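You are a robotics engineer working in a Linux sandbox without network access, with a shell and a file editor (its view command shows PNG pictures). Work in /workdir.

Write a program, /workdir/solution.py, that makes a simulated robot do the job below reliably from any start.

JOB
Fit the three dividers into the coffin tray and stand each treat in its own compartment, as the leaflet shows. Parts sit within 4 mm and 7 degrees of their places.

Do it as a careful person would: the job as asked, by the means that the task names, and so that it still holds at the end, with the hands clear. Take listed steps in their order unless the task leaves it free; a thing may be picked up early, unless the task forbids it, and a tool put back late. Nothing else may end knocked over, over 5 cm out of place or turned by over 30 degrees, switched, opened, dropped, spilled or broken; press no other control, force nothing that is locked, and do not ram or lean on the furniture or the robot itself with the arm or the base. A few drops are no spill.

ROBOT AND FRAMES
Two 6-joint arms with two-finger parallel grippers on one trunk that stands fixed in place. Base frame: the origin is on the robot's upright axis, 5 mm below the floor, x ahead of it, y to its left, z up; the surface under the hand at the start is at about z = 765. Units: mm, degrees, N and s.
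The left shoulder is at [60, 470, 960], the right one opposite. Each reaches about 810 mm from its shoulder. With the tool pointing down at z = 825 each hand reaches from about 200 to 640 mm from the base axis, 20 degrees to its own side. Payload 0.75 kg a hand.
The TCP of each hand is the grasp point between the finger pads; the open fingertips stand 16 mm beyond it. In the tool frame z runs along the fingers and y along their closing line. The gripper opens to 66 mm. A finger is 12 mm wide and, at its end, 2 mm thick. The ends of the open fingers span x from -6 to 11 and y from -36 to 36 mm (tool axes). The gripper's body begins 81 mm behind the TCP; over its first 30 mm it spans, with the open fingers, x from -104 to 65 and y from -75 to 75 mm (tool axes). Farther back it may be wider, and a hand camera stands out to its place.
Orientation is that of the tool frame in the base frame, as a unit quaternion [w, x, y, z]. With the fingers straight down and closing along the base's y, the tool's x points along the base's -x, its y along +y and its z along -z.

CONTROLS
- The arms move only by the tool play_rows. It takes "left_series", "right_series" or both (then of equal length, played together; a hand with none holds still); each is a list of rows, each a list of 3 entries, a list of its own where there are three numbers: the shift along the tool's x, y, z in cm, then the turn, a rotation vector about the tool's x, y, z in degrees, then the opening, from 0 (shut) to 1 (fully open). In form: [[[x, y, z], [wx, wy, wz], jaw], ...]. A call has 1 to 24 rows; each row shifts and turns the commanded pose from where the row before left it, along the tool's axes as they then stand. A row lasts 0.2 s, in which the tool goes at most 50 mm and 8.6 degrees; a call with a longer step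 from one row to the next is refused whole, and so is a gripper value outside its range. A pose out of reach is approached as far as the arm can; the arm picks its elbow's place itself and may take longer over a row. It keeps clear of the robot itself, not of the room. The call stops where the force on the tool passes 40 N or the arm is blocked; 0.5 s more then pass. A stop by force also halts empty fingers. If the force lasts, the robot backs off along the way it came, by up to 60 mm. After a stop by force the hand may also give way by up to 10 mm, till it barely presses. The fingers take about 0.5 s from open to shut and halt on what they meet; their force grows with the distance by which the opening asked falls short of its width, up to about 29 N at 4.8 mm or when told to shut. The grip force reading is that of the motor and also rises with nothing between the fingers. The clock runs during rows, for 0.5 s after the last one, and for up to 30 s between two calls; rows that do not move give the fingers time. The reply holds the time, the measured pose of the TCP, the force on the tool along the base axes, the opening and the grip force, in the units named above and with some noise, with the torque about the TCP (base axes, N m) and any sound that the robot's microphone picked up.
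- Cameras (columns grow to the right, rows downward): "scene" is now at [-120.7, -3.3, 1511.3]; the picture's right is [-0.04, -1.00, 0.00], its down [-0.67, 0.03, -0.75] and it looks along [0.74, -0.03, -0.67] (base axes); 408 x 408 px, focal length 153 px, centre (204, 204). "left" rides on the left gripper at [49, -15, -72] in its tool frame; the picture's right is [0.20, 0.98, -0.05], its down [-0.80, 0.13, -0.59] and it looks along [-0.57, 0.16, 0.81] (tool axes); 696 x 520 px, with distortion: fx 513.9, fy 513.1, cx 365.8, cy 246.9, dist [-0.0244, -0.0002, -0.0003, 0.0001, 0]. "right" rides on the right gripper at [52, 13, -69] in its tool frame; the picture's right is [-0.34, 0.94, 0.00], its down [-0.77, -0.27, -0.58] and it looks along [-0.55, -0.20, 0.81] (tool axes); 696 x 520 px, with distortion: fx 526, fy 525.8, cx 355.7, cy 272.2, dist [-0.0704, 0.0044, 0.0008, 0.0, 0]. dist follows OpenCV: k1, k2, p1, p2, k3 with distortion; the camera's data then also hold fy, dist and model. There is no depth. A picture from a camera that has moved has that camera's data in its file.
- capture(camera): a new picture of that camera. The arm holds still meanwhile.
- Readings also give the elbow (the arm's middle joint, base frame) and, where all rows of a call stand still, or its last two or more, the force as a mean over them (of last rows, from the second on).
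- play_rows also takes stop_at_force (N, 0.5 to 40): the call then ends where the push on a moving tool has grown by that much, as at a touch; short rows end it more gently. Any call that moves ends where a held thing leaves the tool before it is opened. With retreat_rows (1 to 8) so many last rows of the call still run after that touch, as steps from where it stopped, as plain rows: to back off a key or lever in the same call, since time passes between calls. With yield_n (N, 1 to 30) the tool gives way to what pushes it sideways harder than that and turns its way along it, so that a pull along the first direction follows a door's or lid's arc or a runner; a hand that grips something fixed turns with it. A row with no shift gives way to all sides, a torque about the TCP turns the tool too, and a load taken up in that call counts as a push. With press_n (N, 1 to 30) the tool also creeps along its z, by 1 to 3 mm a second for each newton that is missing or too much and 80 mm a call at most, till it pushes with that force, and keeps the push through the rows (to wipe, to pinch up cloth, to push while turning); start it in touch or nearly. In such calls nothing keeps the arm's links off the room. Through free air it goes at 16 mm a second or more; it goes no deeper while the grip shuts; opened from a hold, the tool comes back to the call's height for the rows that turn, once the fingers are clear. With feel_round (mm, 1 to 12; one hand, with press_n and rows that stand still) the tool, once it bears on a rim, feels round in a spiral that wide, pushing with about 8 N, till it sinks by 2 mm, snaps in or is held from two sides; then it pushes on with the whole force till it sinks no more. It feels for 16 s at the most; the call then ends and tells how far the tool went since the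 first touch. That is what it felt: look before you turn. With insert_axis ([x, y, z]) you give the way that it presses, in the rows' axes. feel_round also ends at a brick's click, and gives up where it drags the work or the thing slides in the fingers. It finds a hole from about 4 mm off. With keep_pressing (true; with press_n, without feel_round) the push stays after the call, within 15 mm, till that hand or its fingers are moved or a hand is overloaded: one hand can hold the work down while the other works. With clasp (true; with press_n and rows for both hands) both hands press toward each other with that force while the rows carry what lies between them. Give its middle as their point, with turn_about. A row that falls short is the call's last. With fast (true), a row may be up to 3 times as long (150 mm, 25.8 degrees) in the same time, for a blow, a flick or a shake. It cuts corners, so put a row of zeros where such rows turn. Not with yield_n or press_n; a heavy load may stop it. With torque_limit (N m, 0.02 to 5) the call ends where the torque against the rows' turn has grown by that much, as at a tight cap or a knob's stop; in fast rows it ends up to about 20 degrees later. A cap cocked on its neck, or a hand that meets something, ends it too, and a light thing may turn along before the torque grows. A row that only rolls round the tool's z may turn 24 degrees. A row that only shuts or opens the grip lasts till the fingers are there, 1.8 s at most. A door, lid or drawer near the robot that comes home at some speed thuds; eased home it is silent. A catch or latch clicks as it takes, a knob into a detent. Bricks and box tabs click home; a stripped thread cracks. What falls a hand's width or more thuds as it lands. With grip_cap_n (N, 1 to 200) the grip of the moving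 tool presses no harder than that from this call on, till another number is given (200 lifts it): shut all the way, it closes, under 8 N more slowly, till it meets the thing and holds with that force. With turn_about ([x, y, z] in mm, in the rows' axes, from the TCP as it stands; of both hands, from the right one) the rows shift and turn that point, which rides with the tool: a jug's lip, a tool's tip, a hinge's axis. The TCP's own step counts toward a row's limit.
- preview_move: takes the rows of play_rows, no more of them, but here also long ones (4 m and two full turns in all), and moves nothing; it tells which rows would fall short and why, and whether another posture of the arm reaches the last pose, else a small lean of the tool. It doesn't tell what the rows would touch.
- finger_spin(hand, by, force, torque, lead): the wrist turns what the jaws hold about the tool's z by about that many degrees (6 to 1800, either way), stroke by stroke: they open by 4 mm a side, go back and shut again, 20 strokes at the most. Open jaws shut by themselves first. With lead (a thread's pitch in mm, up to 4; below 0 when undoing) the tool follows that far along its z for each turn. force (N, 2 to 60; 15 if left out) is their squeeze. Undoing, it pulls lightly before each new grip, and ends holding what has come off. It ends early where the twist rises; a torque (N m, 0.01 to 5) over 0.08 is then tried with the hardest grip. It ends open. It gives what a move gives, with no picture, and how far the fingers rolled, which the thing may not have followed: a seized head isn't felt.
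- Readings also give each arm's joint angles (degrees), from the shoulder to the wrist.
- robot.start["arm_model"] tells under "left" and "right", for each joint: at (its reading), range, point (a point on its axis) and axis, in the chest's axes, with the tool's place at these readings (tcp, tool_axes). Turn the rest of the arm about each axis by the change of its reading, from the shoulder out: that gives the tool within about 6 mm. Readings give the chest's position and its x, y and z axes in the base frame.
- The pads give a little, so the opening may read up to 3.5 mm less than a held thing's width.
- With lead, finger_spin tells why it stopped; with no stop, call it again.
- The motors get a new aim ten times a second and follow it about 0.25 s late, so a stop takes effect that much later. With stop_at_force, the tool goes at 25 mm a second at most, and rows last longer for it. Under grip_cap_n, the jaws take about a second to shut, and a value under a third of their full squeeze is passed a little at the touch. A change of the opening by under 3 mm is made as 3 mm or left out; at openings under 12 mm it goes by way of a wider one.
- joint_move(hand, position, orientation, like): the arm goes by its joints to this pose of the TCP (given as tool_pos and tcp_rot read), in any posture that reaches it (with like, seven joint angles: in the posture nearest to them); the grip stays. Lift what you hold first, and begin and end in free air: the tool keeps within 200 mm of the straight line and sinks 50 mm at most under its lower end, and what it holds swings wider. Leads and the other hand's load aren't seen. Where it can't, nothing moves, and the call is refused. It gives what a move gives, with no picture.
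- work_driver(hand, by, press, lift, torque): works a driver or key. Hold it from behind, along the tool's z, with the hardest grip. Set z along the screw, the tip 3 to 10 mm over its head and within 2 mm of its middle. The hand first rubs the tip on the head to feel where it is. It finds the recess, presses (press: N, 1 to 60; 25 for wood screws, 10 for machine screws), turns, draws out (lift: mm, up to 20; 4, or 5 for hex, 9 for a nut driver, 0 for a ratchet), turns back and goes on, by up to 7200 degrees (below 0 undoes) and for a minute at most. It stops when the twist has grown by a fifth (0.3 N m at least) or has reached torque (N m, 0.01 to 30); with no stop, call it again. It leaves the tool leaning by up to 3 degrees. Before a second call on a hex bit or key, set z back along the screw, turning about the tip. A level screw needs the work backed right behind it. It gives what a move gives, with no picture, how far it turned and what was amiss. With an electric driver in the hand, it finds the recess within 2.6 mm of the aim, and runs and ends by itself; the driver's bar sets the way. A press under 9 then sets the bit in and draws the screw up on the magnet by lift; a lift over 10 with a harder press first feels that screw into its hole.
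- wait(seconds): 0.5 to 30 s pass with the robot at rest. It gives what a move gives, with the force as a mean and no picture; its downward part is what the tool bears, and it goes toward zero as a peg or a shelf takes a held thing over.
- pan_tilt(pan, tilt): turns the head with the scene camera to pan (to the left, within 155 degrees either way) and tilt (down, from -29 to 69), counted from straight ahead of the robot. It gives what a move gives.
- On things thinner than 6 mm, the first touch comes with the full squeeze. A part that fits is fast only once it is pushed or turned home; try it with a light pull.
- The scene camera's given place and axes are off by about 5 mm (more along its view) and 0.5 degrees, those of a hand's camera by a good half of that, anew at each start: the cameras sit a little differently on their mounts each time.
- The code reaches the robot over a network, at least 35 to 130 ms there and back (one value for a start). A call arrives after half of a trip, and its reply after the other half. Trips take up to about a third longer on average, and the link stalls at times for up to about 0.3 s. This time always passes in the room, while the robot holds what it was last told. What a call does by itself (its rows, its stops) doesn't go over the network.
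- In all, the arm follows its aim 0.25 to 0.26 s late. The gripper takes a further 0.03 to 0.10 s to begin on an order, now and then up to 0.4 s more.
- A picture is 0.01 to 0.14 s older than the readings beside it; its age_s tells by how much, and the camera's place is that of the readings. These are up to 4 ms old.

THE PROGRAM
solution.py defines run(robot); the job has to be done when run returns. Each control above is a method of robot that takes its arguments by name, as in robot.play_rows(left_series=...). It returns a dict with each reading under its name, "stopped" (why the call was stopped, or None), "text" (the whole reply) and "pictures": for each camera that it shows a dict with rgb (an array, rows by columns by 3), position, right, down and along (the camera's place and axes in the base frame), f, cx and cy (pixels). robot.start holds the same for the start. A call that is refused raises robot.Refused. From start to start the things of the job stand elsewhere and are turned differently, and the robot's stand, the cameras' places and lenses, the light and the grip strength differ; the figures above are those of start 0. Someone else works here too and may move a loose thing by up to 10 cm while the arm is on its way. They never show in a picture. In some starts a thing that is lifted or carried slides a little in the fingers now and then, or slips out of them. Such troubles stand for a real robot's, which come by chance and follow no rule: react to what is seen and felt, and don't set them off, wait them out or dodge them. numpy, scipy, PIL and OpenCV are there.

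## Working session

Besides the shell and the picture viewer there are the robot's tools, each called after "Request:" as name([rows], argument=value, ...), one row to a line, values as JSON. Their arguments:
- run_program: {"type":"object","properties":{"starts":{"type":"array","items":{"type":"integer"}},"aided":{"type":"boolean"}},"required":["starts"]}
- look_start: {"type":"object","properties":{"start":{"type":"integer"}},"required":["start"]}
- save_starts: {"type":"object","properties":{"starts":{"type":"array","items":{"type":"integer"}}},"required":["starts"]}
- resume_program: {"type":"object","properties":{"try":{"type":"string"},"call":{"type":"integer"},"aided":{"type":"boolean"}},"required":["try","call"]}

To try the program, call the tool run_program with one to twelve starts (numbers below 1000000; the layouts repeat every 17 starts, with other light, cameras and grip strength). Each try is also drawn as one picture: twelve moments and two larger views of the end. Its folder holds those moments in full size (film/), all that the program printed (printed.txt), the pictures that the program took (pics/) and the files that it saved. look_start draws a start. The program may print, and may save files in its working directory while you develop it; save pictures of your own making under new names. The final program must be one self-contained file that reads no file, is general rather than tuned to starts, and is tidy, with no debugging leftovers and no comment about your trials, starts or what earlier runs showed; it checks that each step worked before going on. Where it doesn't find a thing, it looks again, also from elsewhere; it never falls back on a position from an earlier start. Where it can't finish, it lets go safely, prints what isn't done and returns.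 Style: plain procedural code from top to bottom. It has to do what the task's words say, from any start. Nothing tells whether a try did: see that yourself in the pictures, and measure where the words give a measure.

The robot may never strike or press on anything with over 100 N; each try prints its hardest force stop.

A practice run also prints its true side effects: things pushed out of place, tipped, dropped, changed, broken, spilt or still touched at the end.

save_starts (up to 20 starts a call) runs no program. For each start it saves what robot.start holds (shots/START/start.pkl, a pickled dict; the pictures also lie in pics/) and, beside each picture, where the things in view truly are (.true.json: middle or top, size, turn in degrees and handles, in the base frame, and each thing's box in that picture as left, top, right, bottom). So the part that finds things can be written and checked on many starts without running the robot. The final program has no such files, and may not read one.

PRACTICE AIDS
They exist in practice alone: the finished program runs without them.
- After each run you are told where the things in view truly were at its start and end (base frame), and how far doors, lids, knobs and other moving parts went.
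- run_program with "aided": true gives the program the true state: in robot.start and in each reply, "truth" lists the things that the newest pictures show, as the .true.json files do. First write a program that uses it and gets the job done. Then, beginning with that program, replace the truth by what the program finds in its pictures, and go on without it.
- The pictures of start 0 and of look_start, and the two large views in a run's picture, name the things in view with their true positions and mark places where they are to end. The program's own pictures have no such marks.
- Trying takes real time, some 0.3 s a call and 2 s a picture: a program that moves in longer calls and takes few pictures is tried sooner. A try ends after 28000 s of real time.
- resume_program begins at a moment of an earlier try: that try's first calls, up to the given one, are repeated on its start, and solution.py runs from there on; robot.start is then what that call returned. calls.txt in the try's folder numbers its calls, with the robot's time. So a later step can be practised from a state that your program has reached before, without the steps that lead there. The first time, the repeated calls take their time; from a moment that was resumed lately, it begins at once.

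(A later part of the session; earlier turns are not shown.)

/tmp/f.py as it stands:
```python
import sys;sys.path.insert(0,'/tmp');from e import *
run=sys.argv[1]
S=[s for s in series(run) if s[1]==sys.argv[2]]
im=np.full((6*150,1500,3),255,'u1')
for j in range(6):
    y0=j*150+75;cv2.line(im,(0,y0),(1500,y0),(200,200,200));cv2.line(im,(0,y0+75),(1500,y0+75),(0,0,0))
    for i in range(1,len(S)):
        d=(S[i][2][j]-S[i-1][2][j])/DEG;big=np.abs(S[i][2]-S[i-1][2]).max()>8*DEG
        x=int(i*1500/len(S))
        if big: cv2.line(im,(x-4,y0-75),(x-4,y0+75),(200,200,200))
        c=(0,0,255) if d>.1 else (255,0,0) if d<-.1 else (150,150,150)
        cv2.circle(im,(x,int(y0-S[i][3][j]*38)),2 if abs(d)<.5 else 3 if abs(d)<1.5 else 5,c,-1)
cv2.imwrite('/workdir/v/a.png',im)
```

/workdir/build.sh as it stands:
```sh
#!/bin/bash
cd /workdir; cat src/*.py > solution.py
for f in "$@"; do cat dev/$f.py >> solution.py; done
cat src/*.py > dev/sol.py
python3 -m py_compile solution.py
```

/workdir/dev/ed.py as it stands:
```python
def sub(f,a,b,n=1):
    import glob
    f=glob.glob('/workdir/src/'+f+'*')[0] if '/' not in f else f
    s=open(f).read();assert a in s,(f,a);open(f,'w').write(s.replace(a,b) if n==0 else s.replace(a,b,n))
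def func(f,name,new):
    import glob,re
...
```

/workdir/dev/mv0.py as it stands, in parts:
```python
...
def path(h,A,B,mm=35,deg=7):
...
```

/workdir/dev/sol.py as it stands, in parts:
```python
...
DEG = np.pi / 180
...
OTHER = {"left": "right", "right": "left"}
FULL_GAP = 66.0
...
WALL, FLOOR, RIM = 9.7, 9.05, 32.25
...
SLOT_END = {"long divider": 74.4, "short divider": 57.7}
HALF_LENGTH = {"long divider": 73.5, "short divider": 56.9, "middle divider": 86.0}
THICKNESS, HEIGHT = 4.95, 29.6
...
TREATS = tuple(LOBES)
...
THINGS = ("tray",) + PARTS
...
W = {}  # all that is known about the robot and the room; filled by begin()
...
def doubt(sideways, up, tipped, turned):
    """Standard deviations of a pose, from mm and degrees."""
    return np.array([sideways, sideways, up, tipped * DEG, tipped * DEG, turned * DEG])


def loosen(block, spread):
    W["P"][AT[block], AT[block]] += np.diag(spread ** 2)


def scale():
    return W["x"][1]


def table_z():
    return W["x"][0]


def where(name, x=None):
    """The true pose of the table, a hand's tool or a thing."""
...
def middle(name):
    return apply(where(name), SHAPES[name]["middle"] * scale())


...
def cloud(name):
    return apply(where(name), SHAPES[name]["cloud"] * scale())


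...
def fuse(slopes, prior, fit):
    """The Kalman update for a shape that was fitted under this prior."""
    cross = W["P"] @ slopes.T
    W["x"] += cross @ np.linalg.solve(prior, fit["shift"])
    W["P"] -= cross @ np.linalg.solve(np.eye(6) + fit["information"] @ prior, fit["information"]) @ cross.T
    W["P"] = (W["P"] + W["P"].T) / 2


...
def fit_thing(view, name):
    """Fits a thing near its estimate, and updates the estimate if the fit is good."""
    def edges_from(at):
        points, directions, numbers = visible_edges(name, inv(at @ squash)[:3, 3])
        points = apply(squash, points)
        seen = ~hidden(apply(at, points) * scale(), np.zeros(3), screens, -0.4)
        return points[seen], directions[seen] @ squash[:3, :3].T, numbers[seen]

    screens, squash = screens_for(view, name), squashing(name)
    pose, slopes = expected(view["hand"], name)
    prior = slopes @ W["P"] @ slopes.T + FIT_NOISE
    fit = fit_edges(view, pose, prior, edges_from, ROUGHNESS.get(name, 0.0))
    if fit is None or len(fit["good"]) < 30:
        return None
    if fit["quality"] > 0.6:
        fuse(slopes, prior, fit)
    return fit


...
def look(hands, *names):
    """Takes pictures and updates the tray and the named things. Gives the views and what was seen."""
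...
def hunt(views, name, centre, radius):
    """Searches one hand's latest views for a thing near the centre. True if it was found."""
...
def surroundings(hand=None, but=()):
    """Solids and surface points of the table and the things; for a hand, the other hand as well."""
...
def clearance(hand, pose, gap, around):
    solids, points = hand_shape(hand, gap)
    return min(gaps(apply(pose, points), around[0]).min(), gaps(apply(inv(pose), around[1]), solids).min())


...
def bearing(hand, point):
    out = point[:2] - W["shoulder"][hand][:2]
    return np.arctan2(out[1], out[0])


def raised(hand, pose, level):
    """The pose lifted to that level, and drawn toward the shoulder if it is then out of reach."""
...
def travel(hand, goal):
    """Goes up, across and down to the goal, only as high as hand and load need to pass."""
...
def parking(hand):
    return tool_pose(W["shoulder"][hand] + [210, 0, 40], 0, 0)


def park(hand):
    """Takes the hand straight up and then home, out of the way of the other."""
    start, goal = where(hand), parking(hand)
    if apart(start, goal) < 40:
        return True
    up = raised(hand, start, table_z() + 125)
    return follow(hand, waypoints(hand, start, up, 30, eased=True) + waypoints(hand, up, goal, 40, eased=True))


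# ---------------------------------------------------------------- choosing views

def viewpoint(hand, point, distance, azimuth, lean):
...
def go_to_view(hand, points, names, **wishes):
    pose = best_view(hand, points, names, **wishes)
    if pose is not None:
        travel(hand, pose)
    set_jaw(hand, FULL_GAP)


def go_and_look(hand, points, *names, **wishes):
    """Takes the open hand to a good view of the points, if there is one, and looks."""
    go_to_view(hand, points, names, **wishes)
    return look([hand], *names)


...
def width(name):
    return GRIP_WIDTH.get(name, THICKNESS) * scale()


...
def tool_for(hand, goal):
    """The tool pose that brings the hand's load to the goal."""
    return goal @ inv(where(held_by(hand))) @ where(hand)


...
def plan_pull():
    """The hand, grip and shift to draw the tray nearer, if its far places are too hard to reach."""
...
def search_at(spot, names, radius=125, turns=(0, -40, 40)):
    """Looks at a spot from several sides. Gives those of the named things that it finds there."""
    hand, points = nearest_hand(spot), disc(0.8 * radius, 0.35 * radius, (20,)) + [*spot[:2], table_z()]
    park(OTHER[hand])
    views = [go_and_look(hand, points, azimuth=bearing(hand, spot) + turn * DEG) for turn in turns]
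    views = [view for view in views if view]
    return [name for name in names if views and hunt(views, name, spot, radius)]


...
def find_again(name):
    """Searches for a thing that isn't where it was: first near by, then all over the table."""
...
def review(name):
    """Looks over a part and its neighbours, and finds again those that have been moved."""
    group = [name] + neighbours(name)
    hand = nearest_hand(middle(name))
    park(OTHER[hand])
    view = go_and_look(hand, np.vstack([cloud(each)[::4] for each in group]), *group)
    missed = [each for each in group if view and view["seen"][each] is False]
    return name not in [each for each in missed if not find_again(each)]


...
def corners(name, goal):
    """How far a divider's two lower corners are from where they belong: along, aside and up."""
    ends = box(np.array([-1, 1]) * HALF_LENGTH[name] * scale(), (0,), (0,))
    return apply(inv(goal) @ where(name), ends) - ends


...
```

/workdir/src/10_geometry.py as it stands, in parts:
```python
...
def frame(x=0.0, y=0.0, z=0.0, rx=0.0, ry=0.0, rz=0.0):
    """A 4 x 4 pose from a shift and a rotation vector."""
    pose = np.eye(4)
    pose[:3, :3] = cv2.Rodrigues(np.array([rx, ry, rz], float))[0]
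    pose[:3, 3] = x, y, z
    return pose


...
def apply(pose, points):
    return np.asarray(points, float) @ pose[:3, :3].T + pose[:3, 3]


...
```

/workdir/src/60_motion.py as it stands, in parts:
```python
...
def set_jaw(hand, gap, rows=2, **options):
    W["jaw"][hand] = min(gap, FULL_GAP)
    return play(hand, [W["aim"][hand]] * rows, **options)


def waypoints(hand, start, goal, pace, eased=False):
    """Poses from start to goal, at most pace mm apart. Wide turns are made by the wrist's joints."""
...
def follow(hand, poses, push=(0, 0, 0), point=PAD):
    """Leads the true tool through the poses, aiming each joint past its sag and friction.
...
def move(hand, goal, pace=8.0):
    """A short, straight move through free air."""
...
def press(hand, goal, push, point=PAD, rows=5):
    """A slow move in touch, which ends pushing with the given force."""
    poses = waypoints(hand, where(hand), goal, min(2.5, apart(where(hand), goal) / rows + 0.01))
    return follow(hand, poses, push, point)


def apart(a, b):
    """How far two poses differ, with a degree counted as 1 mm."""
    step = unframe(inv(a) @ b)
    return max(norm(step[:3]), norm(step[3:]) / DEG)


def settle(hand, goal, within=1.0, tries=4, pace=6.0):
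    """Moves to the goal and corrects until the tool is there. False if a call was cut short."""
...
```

```bash
cd /workdir && cat src/80_job.py; cat dev/trace.py dev/hooks.py dev/ed.py
```

```text
# ---------------------------------------------------------------- handling

def holding(hand):
    """Whether the fingers are still about as far apart as their load is wide."""
    name = held_by(hand)
    return 0.45 * width(name) < W["gap"][hand] < width(name) + 8


def withdraw(hand):
    """Draws the fingers up and away from what they have let go, and opens them fully."""
    move(hand, raised(hand, where(hand) @ frame(z=-15), where(hand)[2, 3] + 38), 5)
    move(hand, raised(hand, where(hand) @ frame(z=-30), where(hand)[2, 3] + 36))
    set_jaw(hand, FULL_GAP)


def reach_for(hand, name, grip, gap, also=()):
    """Brings the fingers round a thing. False if it, or one of the others, isn't as it was."""
    planned = where(name) @ grip
    travel(hand, frame(z=22) @ planned @ frame(z=-40))
    set_jaw(hand, FULL_GAP)
    seen = look(hand, name, *also)["seen"]
    if any(seen[each] is False for each in (name, *also)) or apart(where(name) @ grip, planned) > 12:
        return False
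    move(hand, frame(z=8) @ where(name) @ grip @ frame(z=-24))
    if look(hand, name)["seen"][name] is False or apart(where(name) @ grip, planned) > 16:
        return False
    set_jaw(hand, gap)
    return settle(hand, where(name) @ grip, 1.5, 3) and apart(where(hand), where(name) @ grip) < 4


def pull_tray(hand, grip, shift):
    """Pinches a wall of the tray and slides the tray over the cloth."""
    park(OTHER[hand])
    if reach_for(hand, "tray", grip, 30):
        set_jaw(hand, 0, rows=4, grip_cap_n=200)
        start, tray = where(hand), where("tray")
        press(hand, frame(*shift) @ start, shift / PULL)
        set_jaw(hand, 30, rows=3)
        moved = (where(hand) - start)[:2, 3]
        put("tray", "table", frame(*moved) @ tray, doubt(5, 0, 0, 3))
    withdraw(hand)
    view = go_and_look(hand, cloud("tray"), "tray")
    return bool(view and view["seen"]["tray"]) or find_again("tray")


def pick(hand, name, grip, also):
    """Takes a part and lifts it a little. True if it is then in the hand."""
    room = clearance(hand, where(name) @ grip_pose(name, grip), width(name), surroundings(but=[name]))
    if not reach_for(hand, name, grip_pose(name, grip), width(name) + np.clip(room, 8, 16), also):
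        withdraw(hand)
        return False
    set_jaw(hand, 0, rows=4, grip_cap_n=SOFT_GRIP if name in TREATS else 200)
    in_hand = inv(where(hand)) @ where(name)
    pad = apply(inv(in_hand), PAD)
    if name in DIVIDERS:
        normal = in_hand[:3, 1] * np.sign(in_hand[1, 1])
        in_hand = frame(*PAD, *np.cross(normal, [0, 1, 0])) @ frame(*-PAD) @ in_hand
        in_hand[1, 3] -= apply(in_hand, pad * [1, 0, 1])[1]
        spread = np.array([3, 0.3, 1.5, 0.8 * DEG, 1.5 * DEG, 0.6 * DEG])
    else:
        in_hand[1, 3] -= apply(in_hand, pad * [0, 0, 1])[1]
        spread = doubt(1, 1, 1.5, 0)
    put(name, hand, where(hand) @ in_hand, spread)
    return move(hand, raised(hand, where(hand), where(hand)[2, 3] + 25)) and holding(hand) or still_held(hand)


def still_held(hand):
    """Shuts the fingers to feel for their load. If it is gone, notes that and takes the hand away."""
    set_jaw(hand, 0, rows=6)
    if holding(hand):
        return True
    name = held_by(hand)
    put(name, "table", frame(*where(name)[:2, 3], table_z() + 5, rz=heading(where(name))), doubt(8, 4, 0, 0))
    W["lost"].add(name)
    withdraw(hand)
    return False


def watch(name):
    """Both cameras look at a part. True if one of them sees it."""
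    return any([look(hand, name)["seen"][name] for hand in HANDS])


def corners(name, goal):
    """How far a divider's two lower corners are from where they belong: along, aside and up."""
    ends = box(np.array([-1, 1]) * HALF_LENGTH[name] * scale(), (0,), (0,))
    return apply(inv(goal) @ where(name), ends) - ends


def insert(hand, name, pose):
    """Lowers a divider till it touches, nudges it into its slots and pushes it home."""
    def at(up, aside=0.0, roll=0.0):
        return tool_for(hand, where("tray") @ pose @ frame(0, aside, up, rx=roll))

    def measure():
        loosen("tray", doubt(1.5, 0, 0, 0.7))
        loosen(name, np.array([1, 0.1, 1, 0.4 * DEG, 2 * DEG, 0.3 * DEG]))
        watch(name)
        return (corners(name, where("tray") @ pose) - [0, 0, mouth]).T

    mouth = (RIM - FLOOR if name in SLOT_END else HEIGHT) * scale()
    slant = (1.3, 9 * DEG) if name in SLOT_END else (0, 0)
    nudges = 0
    for _ in range(12):
        if nudges == 0 and not (settle(hand, at(mouth + 7, *slant), 1.5, 2) and watch(name)
                                and settle(hand, at(mouth + 3, *slant), 1.0)
                                and press(hand, at(mouth - 2.5, *slant), (0, 0, -0.1))):
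            return False
        along, aside, up = measure()
        if up.max() < -1.8:
            break
        nudges += 1
        if nudges > 3 or abs(along[0]) > 2.8 or aside.min() < -1.2 or aside.max() > 4:
            nudges = 0
            continue
        stuck = np.clip(aside + 0.3, 0.1, 1) * np.where(up > -1.8, 1, 0.3)
        point = apply(inv(where(hand)) @ where(name), [HALF_LENGTH[name] * (stuck[1] - stuck[0]) / stuck.sum(), 0, 0])
        force = (where("tray") @ pose)[:3, :3] @ [np.clip(-0.6 * along[0], -1, 1), -0.7 - 0.6 * nudges, -0.2 * nudges]
        if not press(hand, at(min(up.mean(), 0) + mouth - 4, -0.5, slant[1]), force, point, 9):
            return False
    else:
        return False
    for up, push in ((mouth - 13, 0.5), (-2, 2), (-2, 5), (-2, 9)):
        if not press(hand, at(up), (0, 0, -push)):
            return False
        if measure()[2].max() < 1.2 - mouth:
            return True
    return False


def lower(hand, name, onto, pose):
    """Stands the load on the tray's floor or on the table."""
    def at(up):
        return tool_for(hand, frame(z=up) @ where(onto) @ pose)

    if not (settle(hand, at(30), 2, 2) and settle(hand, at(5), 1.5, 2)):
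        return False
    watch(name)
    return settle(hand, at(3), 1.0) and press(hand, at(-1), (0, 0, -0.4), rows=3)


def release(hand, name, onto, pose):
    set_jaw(hand, width(name) + (6 if name in TREATS else 14), rows=3)
    now = inv(where(onto)) @ where(name)
    centre = apply(now, SHAPES[name]["middle"] * scale())
    put(name, onto, where(onto) @ frame(*centre[:2], pose[2, 3], rz=heading(now)),
        doubt(1.5, 1, 1, 0 if name in TREATS else 1))
    W["votes"]["ghost"] *= 0.2 if name == "ghost" else 1
    withdraw(hand)
    if not watch(name):
        W["lost"].add(name)


def deliver(hand, name, onto, pose):
    """Carries the load to its destination, under the other hand's camera, and leaves it there."""
    for attempt in range(6):
        if attempt == 3 or not workable(hand, where(onto) @ pose):
            seats = [seat(name) @ frame(rz=turn * DEG) for turn in like_turns(name) if attempt < 3]
            onto, pose = other_destination(hand, name, seats)
            if onto is None:
                break
        goal = tool_for(hand, where(onto) @ pose)
        if travel(hand, raised(hand, goal, goal[2, 3] + 42)) and holding(hand):
            points = np.vstack([cloud(name), apply(where(onto) @ pose, SHAPES[name]["cloud"] * scale())])
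            views = go_and_look(OTHER[hand], points, name, lean=20 * DEG), look(hand, name)
            if onto == "tray" and not any(view and view["seen"]["tray"] for view in views):
                find_again("tray")
            elif workable(hand, where(onto) @ pose):
                slotted = name in DIVIDERS and onto == "tray"
                if insert(hand, name, pose) if slotted else lower(hand, name, onto, pose):
                    return release(hand, name, onto, pose)
                move(hand, raised(hand, where(hand), goal[2, 3] + 42), 5)
        if not still_held(hand):
            return
    put_away(hand, name)


def put_away(hand, name):
    """Lowers the load as it hangs till it rests on the table or the tray, and lets go."""
    floor = table_z() + (RIM * scale() if gaps(cloud(name) * [1, 1, 0] + [0, 0, table_z() + 3],
                                               thing_solids(PARTS)).min() < 0 else 0)
    press(hand, frame(z=floor - cloud(name)[:, 2].min()) @ where(hand), (0, 0, -0.4))
    release(hand, name, "table", np.eye(4))


# ---------------------------------------------------------------- the job

def misfit(name):
    """How far a part is from its place, as a share of what is allowed."""
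    if W["on"].get(name) != "tray" or name in W["lost"]:
        return np.inf
    off = inv(where("tray") @ seat(name)) @ where(name)
    turned = min(abs(wrap(heading(off) - turn * DEG)) for turn in like_turns(name))
    if name in TREATS and name != "ghost":
        turned = 0
    return max(norm(off[:3, 3]) / 4, max(turned, tilt(off)) / (7 * DEG))


def bring(name):
    """Moves a part, by way of the table if need be, till it sits in its place."""
    for attempt in range(9):
        if not (find_again(name) if name in W["lost"] else review(name)):
            return False
        W["lost"].discard(name)
        if misfit(name) < 0.65 + 0.04 * attempt:
            return True
        plan = plan_move(name)
        if plan is None:
            break
        _, hand, grip, onto, pose = plan
        park(OTHER[hand])
        if pick(hand, name, grip, neighbours(name) if attempt == 0 else ()):
            deliver(hand, name, onto, pose)
        if misfit(name) < 0.65:
            return True
    return misfit(name) < 1


def inspect():
    """Looks over the tray with both hands and gives the parts that aren't in their places."""
    seen = {name: False for name in PARTS if W["on"][name] == "tray"}
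    for hand in HANDS:
        park(OTHER[hand])
        for name in seen:
            loosen(name, doubt(1, 0.3, 0.3, 0) if name in TREATS else doubt(0.2, 0.7, 0.3, 0))
        view = go_and_look(hand, cloud("tray"), *THINGS, lean=-10 * DEG)
        seen = {name: seen[name] or bool(view and view["seen"][name]) for name in seen}
    return [name for name in PARTS if misfit(name) > 0.85 or not seen[name]]


def do_job():
    if not survey():
        return
    pull = plan_pull()
    if pull and not pull_tray(*pull):
        return
    for name in PARTS:
        if not bring(name) and name in DIVIDERS:
            return
    for name in inspect():
        bring(name)


def run(robot):
    begin(robot)
    try:
        do_job()
    except robot.Refused as refusal:
        print("The robot refused a call:", refusal)
    for hand in HANDS:
        if held_by(hand):
            put_away(hand, held_by(hand))
        park(hand)
    undone = [name for name in PARTS if misfit(name) > 1]
    print("Not in place: " + ", ".join(undone) if undone else "All dividers and treats are in place.")
def tracer(fn,fmt):
    f=globals()[fn]
    def g(*a,**k):
        n=W['robot'].n;r=f(*a,**k);s=fmt(r,*a)
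        if s: print('%d-%d %s'%(n,W['robot'].n,s))
        return r
    globals()[fn]=g
NOTE=[]
def note(s): NOTE.append('#%d %s'%(W['robot'].n,s))
tracer('survey',lambda r:'survey %s'%r)
tracer('plan_pull',lambda r:r and 'pull %s %s'%(r[0][0],r[2][:2]))
tracer('plan_move',lambda r,n:'NOPLAN '+n if r is None else note('%s %.1f %s %s %s'%(n[:3],r[0],r[1][0],r[2],r[3])))
tracer('pick',lambda r,h,n,*a:note('pick gap %s'%W['gap'][h]) if r else 'PICK FAILED '+n[:3])
tracer('insert',lambda r,h,n,*a:None if r else 'INSERT FAILED '+n[:3])
tracer('lower',lambda r,h,n,*a:None if r else 'LOWER FAILED '+n[:3])
tracer('corners',lambda r,n,g:note('%s %s %s %s'%(n[:3],r.T[0,:1],r.T[1],r.T[2])))
tracer('release',lambda r,h,n,o,p:note('%s misfit %.2f'%(n[:3],misfit(n))) if misfit(n)<.65 else '%s>%s %.2f'%(n[:3],o,misfit(n)))
tracer('find_again',lambda r,n:'find %s %s'%(n[:3],r))
tracer('other_destination',lambda r,h,n,s:'other dest %s'%r[0])
tracer('still_held',lambda r,h:None if r else 'GONE')
tracer('put_away',lambda r,h,n:'PUT AWAY')
tracer('inspect',lambda r:r and 'inspect %s'%r)
real_run=run
def dev_run(robot):
    try: real_run(robot)
    finally: open('notes.txt','w').write('\n'.join(NOTE)+'\n')
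    if TRUTH: verdict()
run=wrapped(dev_run)


# ================= dev hooks
import pickle, time, copy, traceback
np.set_printoptions(precision=1, suppress=True, linewidth=200)
TN={'tray':'coffin tray','long divider':'long cross divider','short divider':'short cross divider','middle divider':'middle divider','ghost':'meringue ghost','marshmallow':'lime marshmallow','cupcake':'mini cupcake','brownie':'cobweb brownie','pumpkin':'pumpkin cake'}
LOG=[];TRUTH={}
def truepose(t): return frame(*t['centre'][:2],t['foot_top_z'][0],rz=t['yaw']*DEG)
def snap():
    return copy.deepcopy({k:v for k,v in W.items() if k not in('robot','lens','hand shapes','bare','map','views')})
class Spy:
    def __init__(s,r):
        s.r=r;s.start=r.start;s.Refused=r.Refused;s.n=0
        for x in r.start.get('truth',[]): TRUTH[x['name']]=x
    def __getattr__(s,k):
        def f(**a):
            s.n+=1
            w=snap() if k=='capture' else None
            r=getattr(s.r,k)(**a)
            for x in r.get('truth',[]) or []: TRUTH[x['name']]=x
            rr=dict(r);rr['pictures']={c:{q:v for q,v in p.items() if q!='rgb'} for c,p in (r.get('pictures') or {}).items()}
            LOG.append((s.n,k,a,rr,w))
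            if r.get('stopped') or 'out of reach' in r.get('text',''): print('#%d STOP'%s.n,str(r.get('stopped'))[:110],[x[x.find('(')-7:][:130] for x in r['text'].split('\n') if 'out of reach' in x])
            return r
        return f
def say(*a): print('#%d'%W['robot'].n,*a)
def wrapped(main):
    def go(robot):
        t=time.process_time();spy=Spy(robot)
        try: main(spy)
        except Exception: print(traceback.format_exc())
        pickle.dump((dict(robot.start),LOG,snap(),W.get('bare')),open('log.pkl','wb'))
        print('cpu',round(time.process_time()-t),'calls',spy.n)
    return go
def from_truth(names):
    t=TRUTH['coffin tray']
    for n in names:
        if n=='tray': put('tray','table',frame(z=table_z()-t['foot_top_z'][0])@truepose(t),doubt(10,0,0,4))
        else: put(n,'table',where('tray')@inv(truepose(t))@truepose(TRUTH[TN[n]]),doubt(4,1.5,.3,0 if n in TREATS else 2))
def verdict():
    W['robot'].capture(camera='scene')
    t=TRUTH['coffin tray'];s=t['size'][0]/269;o=[];good=True
    for n in THINGS[1:]:
        x=TRUTH[TN[n]];r=inv(truepose(t))@truepose(x);p=PLACES[n]
        e=r[:3,3]-np.array([p[0],p[1],FLOOR])*s
        a=min(abs(wrap(heading(r)-p[2]-k*DEG)) for k in like_turns(n))/DEG if len(like_turns(n))<3 else 0
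        o.append('%s %.1f/%d/%d'%(n[:3],norm(e),a,x['tilt']));good&=bool(norm(e)<4 and a<7 and x['tilt']<7)
    print('VERDICT','OK' if good else 'FAIL',' '.join(o))
def sub(f,a,b,n=1):
    import glob
    f=glob.glob('/workdir/src/'+f+'*')[0] if '/' not in f else f
    s=open(f).read();assert a in s,(f,a);open(f,'w').write(s.replace(a,b) if n==0 else s.replace(a,b,n))
def func(f,name,new):
    import glob,re
    f=glob.glob('/workdir/src/'+f+'*')[0];s=open(f).read();a=s.index('\ndef '+name+'(')+1;b=s.find('\n\n\n',a)
    b=len(s.rstrip('\n')) if b<0 else b
    open(f,'w').write(s[:a]+new.strip('\n')+s[b:] if new else s[:a-3]+s[b:])
```

```bash
cd /workdir && mkdir -p bak && cp -r src bak/src_a && ls runs && for s in 34 35 36 37 38 39; do echo == $s; grep -E 'lon|sho|mid' runs/012_start$s/notes.txt | cut -c1-70 | paste -sd'|' ; done; cat dev/tools.py dev/show.py dev/cmp.py dev/t_hunt.py
```

```text
002_start1
003_start0
004_start0
004_start1
004_start14
004_start3
004_start6
005_start0
006_start1
007_start0
007_start1
007_start2
007_start3
007_start4
007_start5
007_start6
007_start7
007_start8
008_start21
008_start26
008_start27
008_start28
008_start29
008_start30
008_start31
008_start32
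008_start33
009_start0
010_start0
010_start1
011_start1
011_start10
011_start2
012_start34
012_start35
012_start36
012_start37
012_start38
012_start39
== 34
#36 lon 0.1 l (180, 0, -16) tray|#62 lon [0.7] [0.4 0.6] [20.7 22.6]|#65 lon [-0.2] [0.5 0.5] [18.8 19.8]|#69 lon [-1.] [0.2 0.2] [7.  5.9]|#72 lon [-0.7] [0.5 0.8] [-0.1 -0.2]|#78 lon misfit 0.42|#83 sho 0.2 l (180, 5, 16) tray|#110 sho [0.4] [2. 2.] [23.7 23. ]|#113 sho [0.3] [1.8 1.9] [23.7 22.9]|#116 sho [-0.1] [0.7 0.3] [23.5 22.6]|#119 sho [0.1] [-0.2 -0.8] [20.9 22.6]|#129 sho [-0.3] [0.8 1. ] [22.5 22.6]|#132 sho [-0.1] [0.6 0.6] [19.8 22.6]|#135 sho [0.] [ 0.7 -0.1] [19.6 22.6]|#138 sho [0.] [ 0.1 -0.4] [19.1 22.5]|#149 sho [0.1] [4.1 4. ] [23.9 23.4]|#160 sho [1.6] [ 0.1 -0.3] [22.1 22.3]|#163 sho [0.6] [ 0.5 -0.6] [19.7 22. ]|#166 sho [0.5] [ 0.5 -0.8] [18.7 22. ]|#184 sho [-0.9] [2.1 2.3] [23.8 24.3]|#187 sho [-0.9] [0.3 0.6] [23. 22.]|#190 sho [-0.4] [-0.7  0.8] [18.6 22.8]|#194 sho [-0.2] [ 0.6 -1.1] [18.6 17.2]|#198 sho [0.5] [-0.8 -1.1] [7.9 8.4]|#201 sho [0.5] [-0.4 -1.8] [-0.1 -1.3]|#207 sho misfit 0.24|#211 mid 0.1 l (180, 0, 16) tray|#276 mid 0.6 l (180, -15, -32) tray|#321 mid 0.6 l (180, -15, -32) tray|#365 mid 0.6 l (0, -15, 16) tray|#410 mid 0.6 l (180, -15, -32) tray|#454 mid 0.6 l (180, -15, -32) tray|#498 mid 0.6 l (0, -15, 16) tray|#543 mid 0.7 l (180, -15, -32) tray|#588 mid 0.6 l (0, -15, 16) tray
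== 35
#36 lon 0.1 r (180, 0, 16) tray|#61 lon [-0.6] [1.3 1.4] [23.3 22.7]|#64 lon [-0.9] [ 0.1 -0.1] [18.8 19.4]|#67 lon [0.7] [-0.3  0. ] [6.2 5.8]|#70 lon [0.3] [-0.8 -0.4] [ 0.6 -0.3]|#76 lon misfit 0.06|#80 sho 0.1 r (0, 0, -16) tray|#106 sho [0.4] [1.9 2.1] [22.4 23.2]|#109 sho [-0.6] [0.2 0.5] [17.8 18.1]|#113 sho [-0.4] [-0.2  0.4] [6.3 6.6]|#116 sho [0.3] [-0.2  0.4] [-0.7  0.2]|#122 sho misfit 0.09|#126 mid 0.1 r (180, 0, 16) tray|#151 mid [0.1] [0.8 0.7] [26.5 27.1]|#154 mid [0.5] [-1.6 -0.9] [19.6 21.1]|#157 mid [-0.4] [-0.9  0.2] [12.8 13.8]|#160 mid [-0.4] [-1.4 -1. ] [0.5 0.9]|#166 mid misfit 0.20
== 36
#35 lon 3.9 r (180, 15, 56) tray|#60 lon [8.] [6.1 6.3] [17.5 26.7]|#71 lon [-0.1] [-0.3  0.6] [25.6 25.1]|#74 lon [-0.4] [ 0.2 -0.1] [20.6 20.5]|#78 lon [1.] [0.3 0.6] [0.9 1.9]|#81 lon [0.4] [-0.8  0. ] [-0.1 -0.4]|#87 lon misfit 0.07|#91 sho 0.6 r (180, 15, 24) tray|#117 sho [-0.7] [-0.4 -0. ] [25.4 24.8]|#120 sho [-1.2] [-1.  -0.4] [25.2 24.5]|#123 sho [-1.3] [-1.9 -0.3] [25.2 24.1]|#131 sho [-0.9] [-0.2 -0.8] [26.4 25.4]|#134 sho [-1.4] [-3.4 -2.2] [25.3 25.3]|#145 sho [0.8] [0.6 0.5] [25.1 25. ]|#148 sho [-2.3] [-4.7 -4.9] [25.9 24.8]|#156 sho [0.] [-0.8 -0.4] [25.9 25.7]|#159 sho [-1.6] [-1.1 -0.3] [25.4 24.1]|#162 sho [-1.4] [-1.4 -0.4] [25.1 24.1]|#170 sho [0.1] [1.4 1.5] [24.5 24.8]|#173 sho [-1.1] [ 0.1 -0. ] [24.4 23. ]|#193 sho [0.1] [2.8 3.3] [25.1 25. ]|#196 sho [-0.2] [-0. -0.] [23.  22.9]|#199 sho [0.9] [0.6 0.2] [11.3 12.2]|#202 sho [0.2] [-0.3  0.3] [-0.3 -0.2]|#208 sho misfit 0.08|#212 mid 5.8 r (0, -5, 16) table|#247 mid 2.0 l (180, -30, -40) tray|#275 mid [0.3] [-1.1 -0.5] [29.6 28.8]|#278 mid [-0.9] [-2.1 -0.6] [17.3 15.6]|#281 mid [0.1] [-0.8  0.5] [-0.1 -0.3]|#287 mid misfit 0.07
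== 37
#35 lon 4.2 l (180, 35, 40) tray|#60 lon [-0.7] [1.7 2. ] [24.4 24.2]|#63 lon [-0.1] [0.  0.5] [23.2 23.1]|#66 lon [-0.] [-0.2  0.2] [18.1 18.4]|#70 lon [0.8] [-0.7 -0.1] [10.6 10.3]|#73 lon [0.1] [ 0.8 -0.2] [ 0.2 -0.8]|#79 lon misfit 0.36|#83 sho 8.3 l (180, 30, 32) table|#120 sho 0.8 r (0, 10, 16) tray|#146 sho [1.2] [1.1 1. ] [23.7 24.1]|#149 sho [1.1] [0.5 0.4] [23.8 23.6]|#152 sho [-0.8] [-0.1  0.2] [20.8 18.9]|#155 sho [-0.9] [-0.2 -0.4] [9.4 9.2]|#158 sho [-0.4] [-0.1 -0.1] [0.2 0.4]|#164 sho misfit 0.44|#168 mid 9.5 l (180, 35, 32) table|#204 mid 1.3 r (0, 10, 32) tray|#233 mid [-0.2] [-0.3  0.3] [27.3 27.1]|#236 mid [-0.6] [-0.6 -0.5] [13.4 14.8]|#239 mid [0.1] [-1.4 -1.6] [0.5 0.6]|#245 mid misfit 0.29
== 38
#51 lon 4.9 l (0, -10, 16) table|#89 lon 1.0 r (180, -25, -16) tray|#116 lon [-0.1] [2.3 1.4] [23.3 23.3]|#119 lon [0.5] [1.6 1.6] [22.9 23.4]|#122 lon [-0.1] [0.5 0.5] [18.3 18.4]|#126 lon [-0.9] [-0.1 -0.1] [7.5 7. ]|#129 lon [-1.] [-0.6  0.3] [-1.3 -0.1]|#135 lon misfit 0.56|#140 sho 4.0 l (0, -10, 16) table|#179 sho 0.2 r (180, -10, -16) tray|#205 sho [-0.3] [1.  1.6] [22.9 23.2]|#208 sho [-0.1] [0.9 1. ] [23.  22.9]|#211 sho [0.] [0.9 0.8] [22.8 22.9]|#214 sho [0.3] [ 0.4 -0.4] [22.8 22.4]|#222 sho [-1.] [0.4 0.2] [22.7 22.1]|#225 sho [0.4] [-0.4  0. ] [19.8 20.1]|#228 sho [-1.4] [-0.6 -0.3] [7.3 7.8]|#231 sho [0.] [-0.4  0.3] [-1.6 -0.7]|#237 sho misfit 0.12|#242 mid 5.2 l (180, -5, -16) table|#274 mid 1.2 r (0, -25, 24) tray|#298 mid [-0.3] [-1.4 -0.6] [28.9 28.9]|#309 mid [0.6] [ 0.6 -0.3] [27.4 27.9]|#312 mid [0.3] [-3.4 -1.6] [22.1 22. ]|#315 mid [-0.8] [-2.7 -0.6] [15.4 14.2]|#318 mid [-0.1] [-0.7 -1.7] [-0.6  0.1]|#324 mid misfit 0.24
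== 39
#35 lon 0.3 r (0, -15, 16) tray|#57 lon [-1.1] [1.1 0.7] [24.3 23.7]|#60 lon [-0.5] [-0.1  0.8] [21.9 19. ]|#63 lon [-0.6] [0.3 1.2] [19.5 18.4]|#67 lon [-0.] [-0.3  1.1] [3.5 4.1]|#70 lon [0.4] [-0.7  1.1] [ 0.6 -1.4]|#76 lon misfit 0.19|#81 sho 0.1 r (180, 5, 16) tray|#103 sho [1.] [1.9 2. ] [23.5 23.8]|#106 sho [-1.7] [-0.2  0.3] [23.9 22.2]|#109 sho [0.7] [0.5 0.9] [19.  18.6]|#113 sho [0.7] [0.2 0.6] [6.2 6.9]|#116 sho [0.5] [-0.5  0.4] [-0.1 -0.7]|#122 sho misfit 0.14|#126 mid 2.4 r (0, -10, 16) tray|#149 mid [-0.2] [0.7 0.1] [27.9 28.2]|#152 mid [-0.9] [1.5 1.2] [21.4 20.6]|#155 mid [0.1] [ 0.9 -0.3] [-1.7 -0.2]|#161 mid misfit 0.53
import sys,pickle,json,time,glob
sys.path.insert(0,'/workdir/dev')
import numpy as np,cv2,sol
from sol import *
np.set_printoptions(precision=2,suppress=True,linewidth=200)
TN={'tray':'coffin tray','long divider':'long cross divider','short divider':'short cross divider','middle divider':'middle divider','ghost':'meringue ghost','marshmallow':'lime marshmallow','cupcake':'mini cupcake','brownie':'cobweb brownie','pumpkin':'pumpkin cake'}
RUNS=('004_start0','004_start1','004_start3','004_start6','004_start14')
class Fake:
    def __init__(s,start): s.start=start
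def draw(pic,uv,good=None,im=None):
    im=pic['rgb'][...,::-1].copy() if im is None else im
    for i,p in enumerate(uv): cv2.circle(im,(int(p[0]*8),int(p[1]*8)),8,(0,255,0) if good is None or good[i] else (255,0,255),-1,cv2.LINE_AA,3)
    return im
def tile(ims,cols,sc,out='/workdir/v/a.png',flip=True,labels=None):
    ims=[cv2.resize(i[::-1,::-1] if flip else i,None,fx=sc,fy=sc,interpolation=cv2.INTER_AREA) for i in ims]
    for im,l in zip(ims,labels or []): cv2.putText(im,str(l),(3,14),0,.5,(0,255,255),1)
    while len(ims)%cols: ims.append(ims[0]*0)
    cv2.imwrite(out,np.vstack([np.hstack(ims[i:i+cols]) for i in range(0,len(ims),cols)]))
def truepose(t): return frame(*t['centre'][:2],t['foot_top_z'][0],rz=t['yaw']*DEG)
def oldviews(run):
    L=pickle.load(open(f'/workdir/runs/{run}/log.pkl','rb'));T={};out=[]
    for t,r in L:
        for x in r.get('truth',[]): T[x['name']]=x
    for t,r in L:
        if t[0]!='cap': last=(t,r)
        elif t[1]!='scene': out.append((t[1],r['pictures'][t[1]],last[1],last[0]))
    return out,T,L[0][1]
def shot_truth(i):
    t={}
    for c in ('scene','left','right'):
        for x in json.load(open(f'/workdir/shots/{i%17}/pics/000_{c}.true.json'))['things']: t.setdefault(x['name'],x)
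    return t
SURVEYS=['007_start%d'%i for i in (0,1,2,3)]+['008_start21']+['007_start%d'%i for i in (5,6,7,8)]+['008_start%d'%i for i in range(26,34)]
def load(run):
    start,L,w,bare=pickle.load(open(f'/workdir/runs/{run}/log.pkl','rb'));T={}
    for r in [start]+[l[3] for l in L]:
        for x in r.get('truth',[]) or []: T.setdefault(x['name'],x)
    begin(Fake(start));W['bare']=bare
    return start,L,w,T
def picture(run,l):
    c=l[2]['camera'];p=dict(l[3]['pictures'][c])
    for f in sorted(glob.glob(f'/workdir/runs/{run}/pics/*_{c}.json')):
        if f not in JS: JS[f]=json.load(open(f))
        j=JS[f]
        if np.allclose(j['position'],p['position'],atol=.051) and abs(j.get('age_s',0)-p.get('age_s',0))<1e-6 and '/000_' not in f:
            p['rgb']=cv2.imread(f[:-4]+'png')[...,::-1].copy();p['file']=f[:-4]+'png';return p
JS={}
# usage: show.py run name zoom cols calls...   (replays look at these captures, draws fitted edges round the named thing)
import sys;sys.path.insert(0,'/workdir/dev')
from tools import *
run,name,zoom,cols=sys.argv[1],[n for n in THINGS if n.startswith(sys.argv[2])][0],float(sys.argv[3]),int(sys.argv[4])
start,L,w,T=load(run);ims=[];fits=[];of=sol.fit_thing
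def ft(view,n,*a):
    f=of(view,n,*a)
    if f: fits.append((n,f))
    return f
sol.fit_thing=ft;labels=[]
for c in sys.argv[5:]:
    raw=c.endswith('r');c=int(c.rstrip('r'))
    l=[l for l in L if l[0]<=c and l[1]=='capture' and l[2]['camera']!='scene'][-1];h=l[2]['camera'];p=picture(run,l);W.update(pickle.loads(pickle.dumps(l[4])))
    W['robot'].capture=lambda camera:{'pictures':{h:p}};fits.clear();v=look([h],name)
    m=project(p,apply(inv(camera(h)),middle(name))) if zoom>1 and name in W['on'] else np.array([348,260]);wd=min(1600//cols,int(696*zoom));ht=wd*3//4
    A=np.array([[-zoom,0,wd/2+zoom*m[0]],[0,-zoom,ht/2+zoom*m[1]]]);im=cv2.warpAffine(p['rgb'][...,::-1].copy(),A,(wd,ht),flags=cv2.INTER_CUBIC)
    if not raw:
        for n,f in fits: draw(p,f['uv']@A[:,:2].T+A[:,2],f['good'],im)
    ims.append(im);labels.append('%d%s '%(l[0],h[0])+' '.join('%s %.2f/%d'%(n[:2],f['quality'],len(f['good'])) for n,f in fits))
tile(ims,cols,1,flip=False,labels=labels)
# cmp.py run name first last : truth vs estimate (after each picture) in the seat's frame
import sys;sys.path.insert(0,'/workdir/dev')
from tools import *
np.set_printoptions(precision=1)
def series(run):
    start,L,w,T=load(run);T={};C=[l for l in L if l[1]=='capture']
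    for l,nx in zip(C,C[1:]):
        for x in l[3].get('truth',[]): T[x['name']]=x
        W.update(nx[4]);W['q']=l[4]['q']
        yield l,dict(T),{x['name'] for x in l[3].get('truth',[])}
if __name__=='__main__':
  run,name=sys.argv[1],[n for n in THINGS if n.startswith(sys.argv[2])][0]
  for l,T,fresh in series(run):
    if not int(sys.argv[3])<=l[0]<=int(sys.argv[4]) or TN[name] not in fresh: continue
    t=T[TN[name]];s=T['coffin tray']['size'][0]/269;S=truepose(T['coffin tray'])@seat(name);m=SHAPES[name]['middle']*s
    e=inv(where('tray')@seat(name))@where(name)
    print(l[0],l[2]['camera'][0],l[4]['on'][name][:2],W['on'][name][:2],'true',apply(inv(S),t['centre'])-m,t['tilt'],'est',apply(e,m)-m,round(tilt(e)/DEG),'tray',T['coffin tray']['centre'][:2])
import sys;sys.path.insert(0,'/workdir/dev')
from tools import *
def views_of(run,ls):
    for l in ls:
        h=l[2]['camera'];p=picture(run,l);W['robot'].capture=lambda camera:{'pictures':{h:p}}
        o=OTHER[h];note_joints(o,forward(o,l[4]['q'][o]));yield h
def err(n,T,pose=None):
    pose=where(n) if pose is None else pose
    r=inv(inv(truepose(T['coffin tray']))@truepose(T[TN[n]]))@inv(where('tray'))@pose
    a=wrap(heading(r)*(2 if n in SLOT_END else 1))/DEG/(2 if n in SLOT_END else 1)
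    return norm(r[:3,3]),0 if n in TREATS else a
def survey(run,verbose=True,each=None):
    start,L,w,T=load(run);ls=[l for l in L if l[1]=='capture'];sc=picture(run,ls[0]);t0=time.time()
    for h in HANDS: find_own_fingers(prepare(start['pictures'][h],h))
    hint=patches(top_view(sc)[0],130,68,[450,0])[0];o=[]
    for h in views_of(run,[ls[1],ls[5]]):
        (v,),seen=look([h])
        if not seen.get('tray'):
            ok=hunt([v],'tray',hint,45);o.append('tray %s %d'%(' '.join('%.2f'%r[0] for r in DBG[:3]),wrap(heading(where('tray'))-T['coffin tray']['yaw']*DEG)/DEG))
    holders,slabs,white,behind=read_map(sc)
    for part in (ls[2:5],ls[6:9]):
        vs=[look([h])[0][0] for h in views_of(run,part)]
        g,c=(DIVIDERS,holders[0]) if (holders[0][1]>where('tray')[1,3])==(vs[0]['hand']=='left') else (TREATS,slabs[0])
        for n in (g if g==DIVIDERS else ('cupcake','pumpkin','marshmallow','brownie','ghost')):
            ok=hunt(vs,n,c,125)
            if not DBG: o.append(n[:2]+' NONE');continue
            e=err(n,T,DBG[0][4]);second=[r[0] for r in DBG if apart(r[4],DBG[0][4])>12]
            o.append('%s %.2f/%.2f%s'%(n[:2],DBG[0][0],second[0] if second else 0,' ERR %d %d'%e if e[0]>8 or abs(e[1])>4 else ''))
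        if each: each(g,vs,T)
    if verbose: print(run[4:],'|'.join(o),round(time.time()-t0),flush=True)
if __name__=='__main__':
    for i in sys.argv[1:]: survey(SURVEYS[int(i)])
```

```bash
cd /workdir && cat > /tmp/e1.py <<'EOF'
import sys;sys.path.insert(0,'/workdir/dev')
from ed import *
sub('55','''        if fit["quality"] > 0.6:
            fuse(fit)
''','')
sub('75','''    views = [go_and_look(hand, points, azimuth=bearing(hand, spot) + turn * DEG) for turn in turns]
    views = [view for view in views if view]
    return [name for name in names if views and hunt(views, name, spot, radius)]''','''    views = [go_and_look(hand, points, azimuth=bearing(hand, spot) + turn * DEG)[0][0] for turn in turns]
    return [name for name in names if hunt(views, name, spot, radius)]''')
sub('75','''    view = go_and_look(hand, np.vstack([cloud(each)[::4] for each in group]), *group)
    missed = [each for each in group if view and view["seen"][each] is False]''','''    seen = go_and_look(hand, np.vstack([cloud(each)[::4] for each in group]), *group)[1]
    missed = [each for each in group if seen[each] is False]''')
func('80','reach_for','''
def reach_for(hand, name, grip, gap, also=()):
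    """Brings the fingers round a thing. False if it, or one of the others, isn't as it was."""
    planned = where(name) @ grip
    travel(hand, frame(z=22) @ planned @ frame(x=12, z=-40))
    set_jaw(hand, FULL_GAP)
    seen = look([hand], name, *also)[1]
    if any(seen[each] is False for each in (name, *also)) or apart(where(name) @ grip, planned) > 12:
        return False
    move(hand, frame(z=8) @ where(name) @ grip @ frame(z=-24))
    if look([hand], name)[1][name] is False or apart(where(name) @ grip, planned) > 16:
        return False
    set_jaw(hand, gap)
    return settle(hand, where(name) @ grip, 1.5, 3) and apart(where(hand), where(name) @ grip) < 4
''')
sub('80','''    view = go_and_look(hand, cloud("tray"), "tray")
    return bool(view and view["seen"]["tray"]) or find_again("tray")''','''    return go_and_look(hand, cloud("tray"), "tray")[1]["tray"] or find_again("tray")''')
func('80','watch','''
def watch(hand, name):
    """Both cameras look at a part, first that of the other hand. True if they see it."""
    return bool(look((OTHER[hand], hand), name)[1][name])
''')
func('80','insert','''
def insert(hand, name, pose):
    """Lowers a divider till it touches, nudges it into its slots and pushes it home.

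    A cross divider comes down to one side and slanted, so that its lower edge hooks the slots.
    """
    def at(up, aside=0.0, roll=0.0):
        return tool_for(hand, where("tray") @ pose @ frame(0, aside, up, rx=roll))

    def measure():
        loosen("tray", doubt(1.5, 0, 0, 0.7))
        loosen(name, np.array([1, 0.1, 1, 0.4 * DEG, 2 * DEG, 0.3 * DEG]))
        watch(hand, name)
        return (corners(name, where("tray") @ pose) - [0, 0, mouth]).T

    mouth = (RIM - FLOOR if name in SLOT_END else HEIGHT) * scale()
    nudges = 0
    for _ in range(14):
        if nudges == 0:
            side = -1 if apply(inv(where("tray") @ pose), W["tray home"])[1] > 0 else 1
            slant = side * np.array([2.0, 10 * DEG]) * (name in SLOT_END)
            if not (settle(hand, at(mouth + 7, *slant), 1.5, 2) and watch(hand, name)
                    and settle(hand, at(mouth + 3, *slant), 1.0)
                    and press(hand, at(mouth - 2.5, *slant), (0, 0, -0.1))):
                return False
        along, aside, up = measure()
        if up.max() < -1.8:
            break
        nudges += 1
        if name not in SLOT_END:
            side = np.sign(aside.mean())
        if nudges > 3 or abs(along[0]) > 2.8 or min(side * aside) < -0.5 * nudges or max(side * aside) > 4.5:
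            nudges = 0
            continue
        stuck = np.clip(side * aside + 0.3, 0.1, 1) * np.where(up > -1.8, 1, 0.3)
        point = apply(inv(where(hand)) @ where(name), [HALF_LENGTH[name] * (stuck[1] - stuck[0]) / stuck.sum(), 0, 0])
        force = [np.clip(0.2 * (up[0] - up[1]) - 0.6 * along[0], -1, 1), -side * (0.7 + 0.6 * nudges), -0.2 * nudges]
        goal = at(min(up.mean(), 0) + mouth - 4, -0.5 * side, slant[1])
        if not press(hand, goal, (where("tray") @ pose)[:3, :3] @ force, point, 9):
            return False
    else:
        return False
    for up, push in ((mouth - 13, 0.5), (-2, 2), (-2, 5), (-2, 9)):
        if not press(hand, at(up), (0, 0, -push)):
            return False
        if measure()[2].max() < 1.2 - mouth:
            return True
    return False
''')
func('80','lower','''
def lower(hand, name, onto, pose):
    """Stands the load on the tray's floor or on the table, anew if it comes down beside its place."""
    def at(up):
        return tool_for(hand, frame(z=up) @ where(onto) @ pose)

    if not (settle(hand, at(30), 2, 2) and settle(hand, at(5), 1.5, 2)):
        return False
    watch(hand, name)
    drift = np.zeros(2)
    for allowed in (1.2, 1.4, 1.7, np.inf) if onto == "tray" else (np.inf,):
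        if not (settle(hand, frame(*-drift) @ at(3), 1.0) and press(hand, frame(*-drift) @ at(-1), (0, 0, -0.4), rows=3)):
            return False
        miss = (where(hand) - at(0))[:2, 3]
        if norm(miss) < allowed:
            return True
        drift += 0.5 * miss
''')
sub('80','''    set_jaw(hand, width(name) + (6 if name in TREATS else 14), rows=3)
''','''    room = clearance(hand, where(hand), width(name), surroundings(but=[name]))
    set_jaw(hand, width(name) + np.clip(1.6 * room, 6, 14), rows=3)
''')
sub('80','''        doubt(1.5, 1, 1, 0 if name in TREATS else 1))''','''        doubt(1.5, 0.4, 0.5, 0) if name in TREATS else doubt(1, 0.7, 1, 1))''')
sub('80','if not watch(name):','if not watch(hand, name):')
sub('80','''            views = go_and_look(OTHER[hand], points, name, lean=20 * DEG), look(hand, name)
            if onto == "tray" and not any(view and view["seen"]["tray"] for view in views):''','''            go_to_view(OTHER[hand], points, [name], lean=20 * DEG)
            if look((OTHER[hand], hand), name)[1]["tray"] is False and onto == "tray":''')
sub('80','''        view = go_and_look(hand, cloud("tray"), *THINGS, lean=-10 * DEG)
        seen = {name: seen[name] or bool(view and view["seen"][name]) for name in seen}''','''        now = go_and_look(hand, cloud("tray"), *THINGS, lean=-10 * DEG)[1]
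        seen = {name: seen[name] or now[name] for name in seen}''')
sub('80','''    pull = plan_pull()
''','''    W["tray home"] = middle("tray")
    pull = plan_pull()
''')
EOF
python3 /tmp/e1.py && ./build.sh hooks trace && grep -n "look(" src/*.py | grep -v "def "; sed -n 1,30p runs/012_start34/printed.txt
```

```text
src/65_travel.py:142:    return look([hand], *names)
src/75_search.py:15:    views = [go_and_look(hand, points, azimuth=bearing(hand, spot) + turn * DEG)[0][0] for turn in turns]
src/75_search.py:33:            go_and_look(hand, cloud("tray"), "tray")
src/75_search.py:100:    seen = go_and_look(hand, np.vstack([cloud(each)[::4] for each in group]), *group)[1]
src/80_job.py:23:    seen = look([hand], name, *also)[1]
src/80_job.py:27:    if look([hand], name)[1][name] is False or apart(where(name) @ grip, planned) > 16:
src/80_job.py:44:    return go_and_look(hand, cloud("tray"), "tray")[1]["tray"] or find_again("tray")
src/80_job.py:82:    return bool(look((OTHER[hand], hand), name)[1][name])
src/80_job.py:183:            if look((OTHER[hand], hand), name)[1]["tray"] is False and onto == "tray":
src/80_job.py:243:        now = go_and_look(hand, cloud("tray"), *THINGS, lean=-10 * DEG)[1]
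0-32 survey True
99-167 INSERT FAILED sho
#222 STOP stopped in row 4 (left hand): the held thing left the tool; the commanded pose is now the measured one []
222-226 GONE
#240 STOP None ["row 10 (row 10: the arm would meet the robot's body; short by 8.0 mm and 3.0 degrees)"]
#274 STOP None [" row 7 (row 7: the arm would meet the robot's body; short by 7.0 mm and 3.0 degrees)"]
226-276 find mid True
#277 STOP None [" row 1 (row 1: the arm would meet the robot's body; short by 8.0 mm and 2.0 degrees)"]
#280 STOP None [" row 1 (row 1: the arm would meet the robot's body; short by 11.0 mm and 2.0 degrees)"]
#283 STOP None [" row 4 (row 4: the arm would meet the robot's body; short by 8.0 mm and 2.0 degrees)"]
276-286 PICK FAILED mid
#319 STOP None [" row 7 (row 7: the arm would meet the robot's body; short by 11.0 mm and 4.0 degrees)"]
289-321 find mid True
#322 STOP None [" row 1 (row 1: the arm would meet the robot's body; short by 8.0 mm and 2.0 degrees)"]
#325 STOP None [" row 1 (row 1: the arm would meet the robot's body; short by 11.0 mm and 3.0 degrees)"]
#328 STOP None [" row 3 (row 3: the arm would meet the robot's body; short by 4.0 mm and 1.0 degrees)"]
321-331 PICK FAILED mid
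#347 STOP None [" row 8 (row 8: the arm would meet the robot's body; short by 9.0 mm and 4.0 degrees)"]
#363 STOP None [" row 7 (row 7: the arm would meet the robot's body; short by 8.0 mm and 3.0 degrees)"]
334-365 find mid True
#366 STOP None [" row 1 (row 1: the arm would meet the robot's body; short by 8.0 mm and 2.0 degrees)"]
#369 STOP None [" row 1 (row 1: the arm would meet the robot's body; short by 9.0 mm and 3.0 degrees)"]
#372 STOP None [" row 4 (row 4: the arm would meet the robot's body; short by 6.0 mm and 2.0 degrees)"]
365-375 PICK FAILED mid
#392 STOP None [" row 8 (row 8: the arm would meet the robot's body; short by 4.0 mm and 4.0 degrees)"]
#408 STOP None [" row 7 (row 7: the arm would meet the robot's body; short by 6.0 mm and 2.0 degrees)"]
378-410 find mid True
#411 STOP None [" row 1 (row 1: the arm would meet the robot's body; short by 8.0 mm and 2.0 degrees)"]
#414 STOP None [" row 1 (row 1: the arm would meet the robot's body; short by 12.0 mm and 3.0 degrees)"]
#417 STOP None [" row 3 (row 3: the arm would meet the robot's body; short by 4.0 mm and 1.0 degrees)"]
```

```bash
cd /workdir && cat > /tmp/e1.py <<'EOF'
import sys;sys.path.insert(0,'/workdir/dev')
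from ed import *
sub('80','frame(z=22) @ planned @ frame(x=12, z=-40)','frame(z=12) @ planned @ frame(x=14, z=-50)')
func('65','park','''
def park(hand):
    """Takes the hand straight up and then home; the other one goes first if it bars the way."""
    for each in (hand, OTHER[hand], hand):
        start, goal = where(each), parking(each)
        up = raised(each, start, table_z() + 125)
        way = waypoints(each, start, up, 30, eased=True) + waypoints(each, up, goal, 40, eased=True)
        if (apart(start, goal) < 40 or follow(each, way)) and each == hand:
            return True
    return False
''')
sub('/workdir/dev/hooks.py',"""print('#%d STOP'%s.n,str(r.get('stopped'))[:110],[x[x.find('(')-7:][:130] for x in r['text'].split('\\n') if 'out of reach' in x])""",
"""s.stops=s.__dict__.get('stops',0)+1;s.stops<6 and print('#%d STOP'%s.n,str(r.get('stopped'))[17:70],[x[x.find('(')+7:][:70] for x in r['text'].split('\\n') if 'out of reach' in x])""")
EOF
python3 /tmp/e1.py && ./build.sh hooks trace
```

```text
(no output)
```

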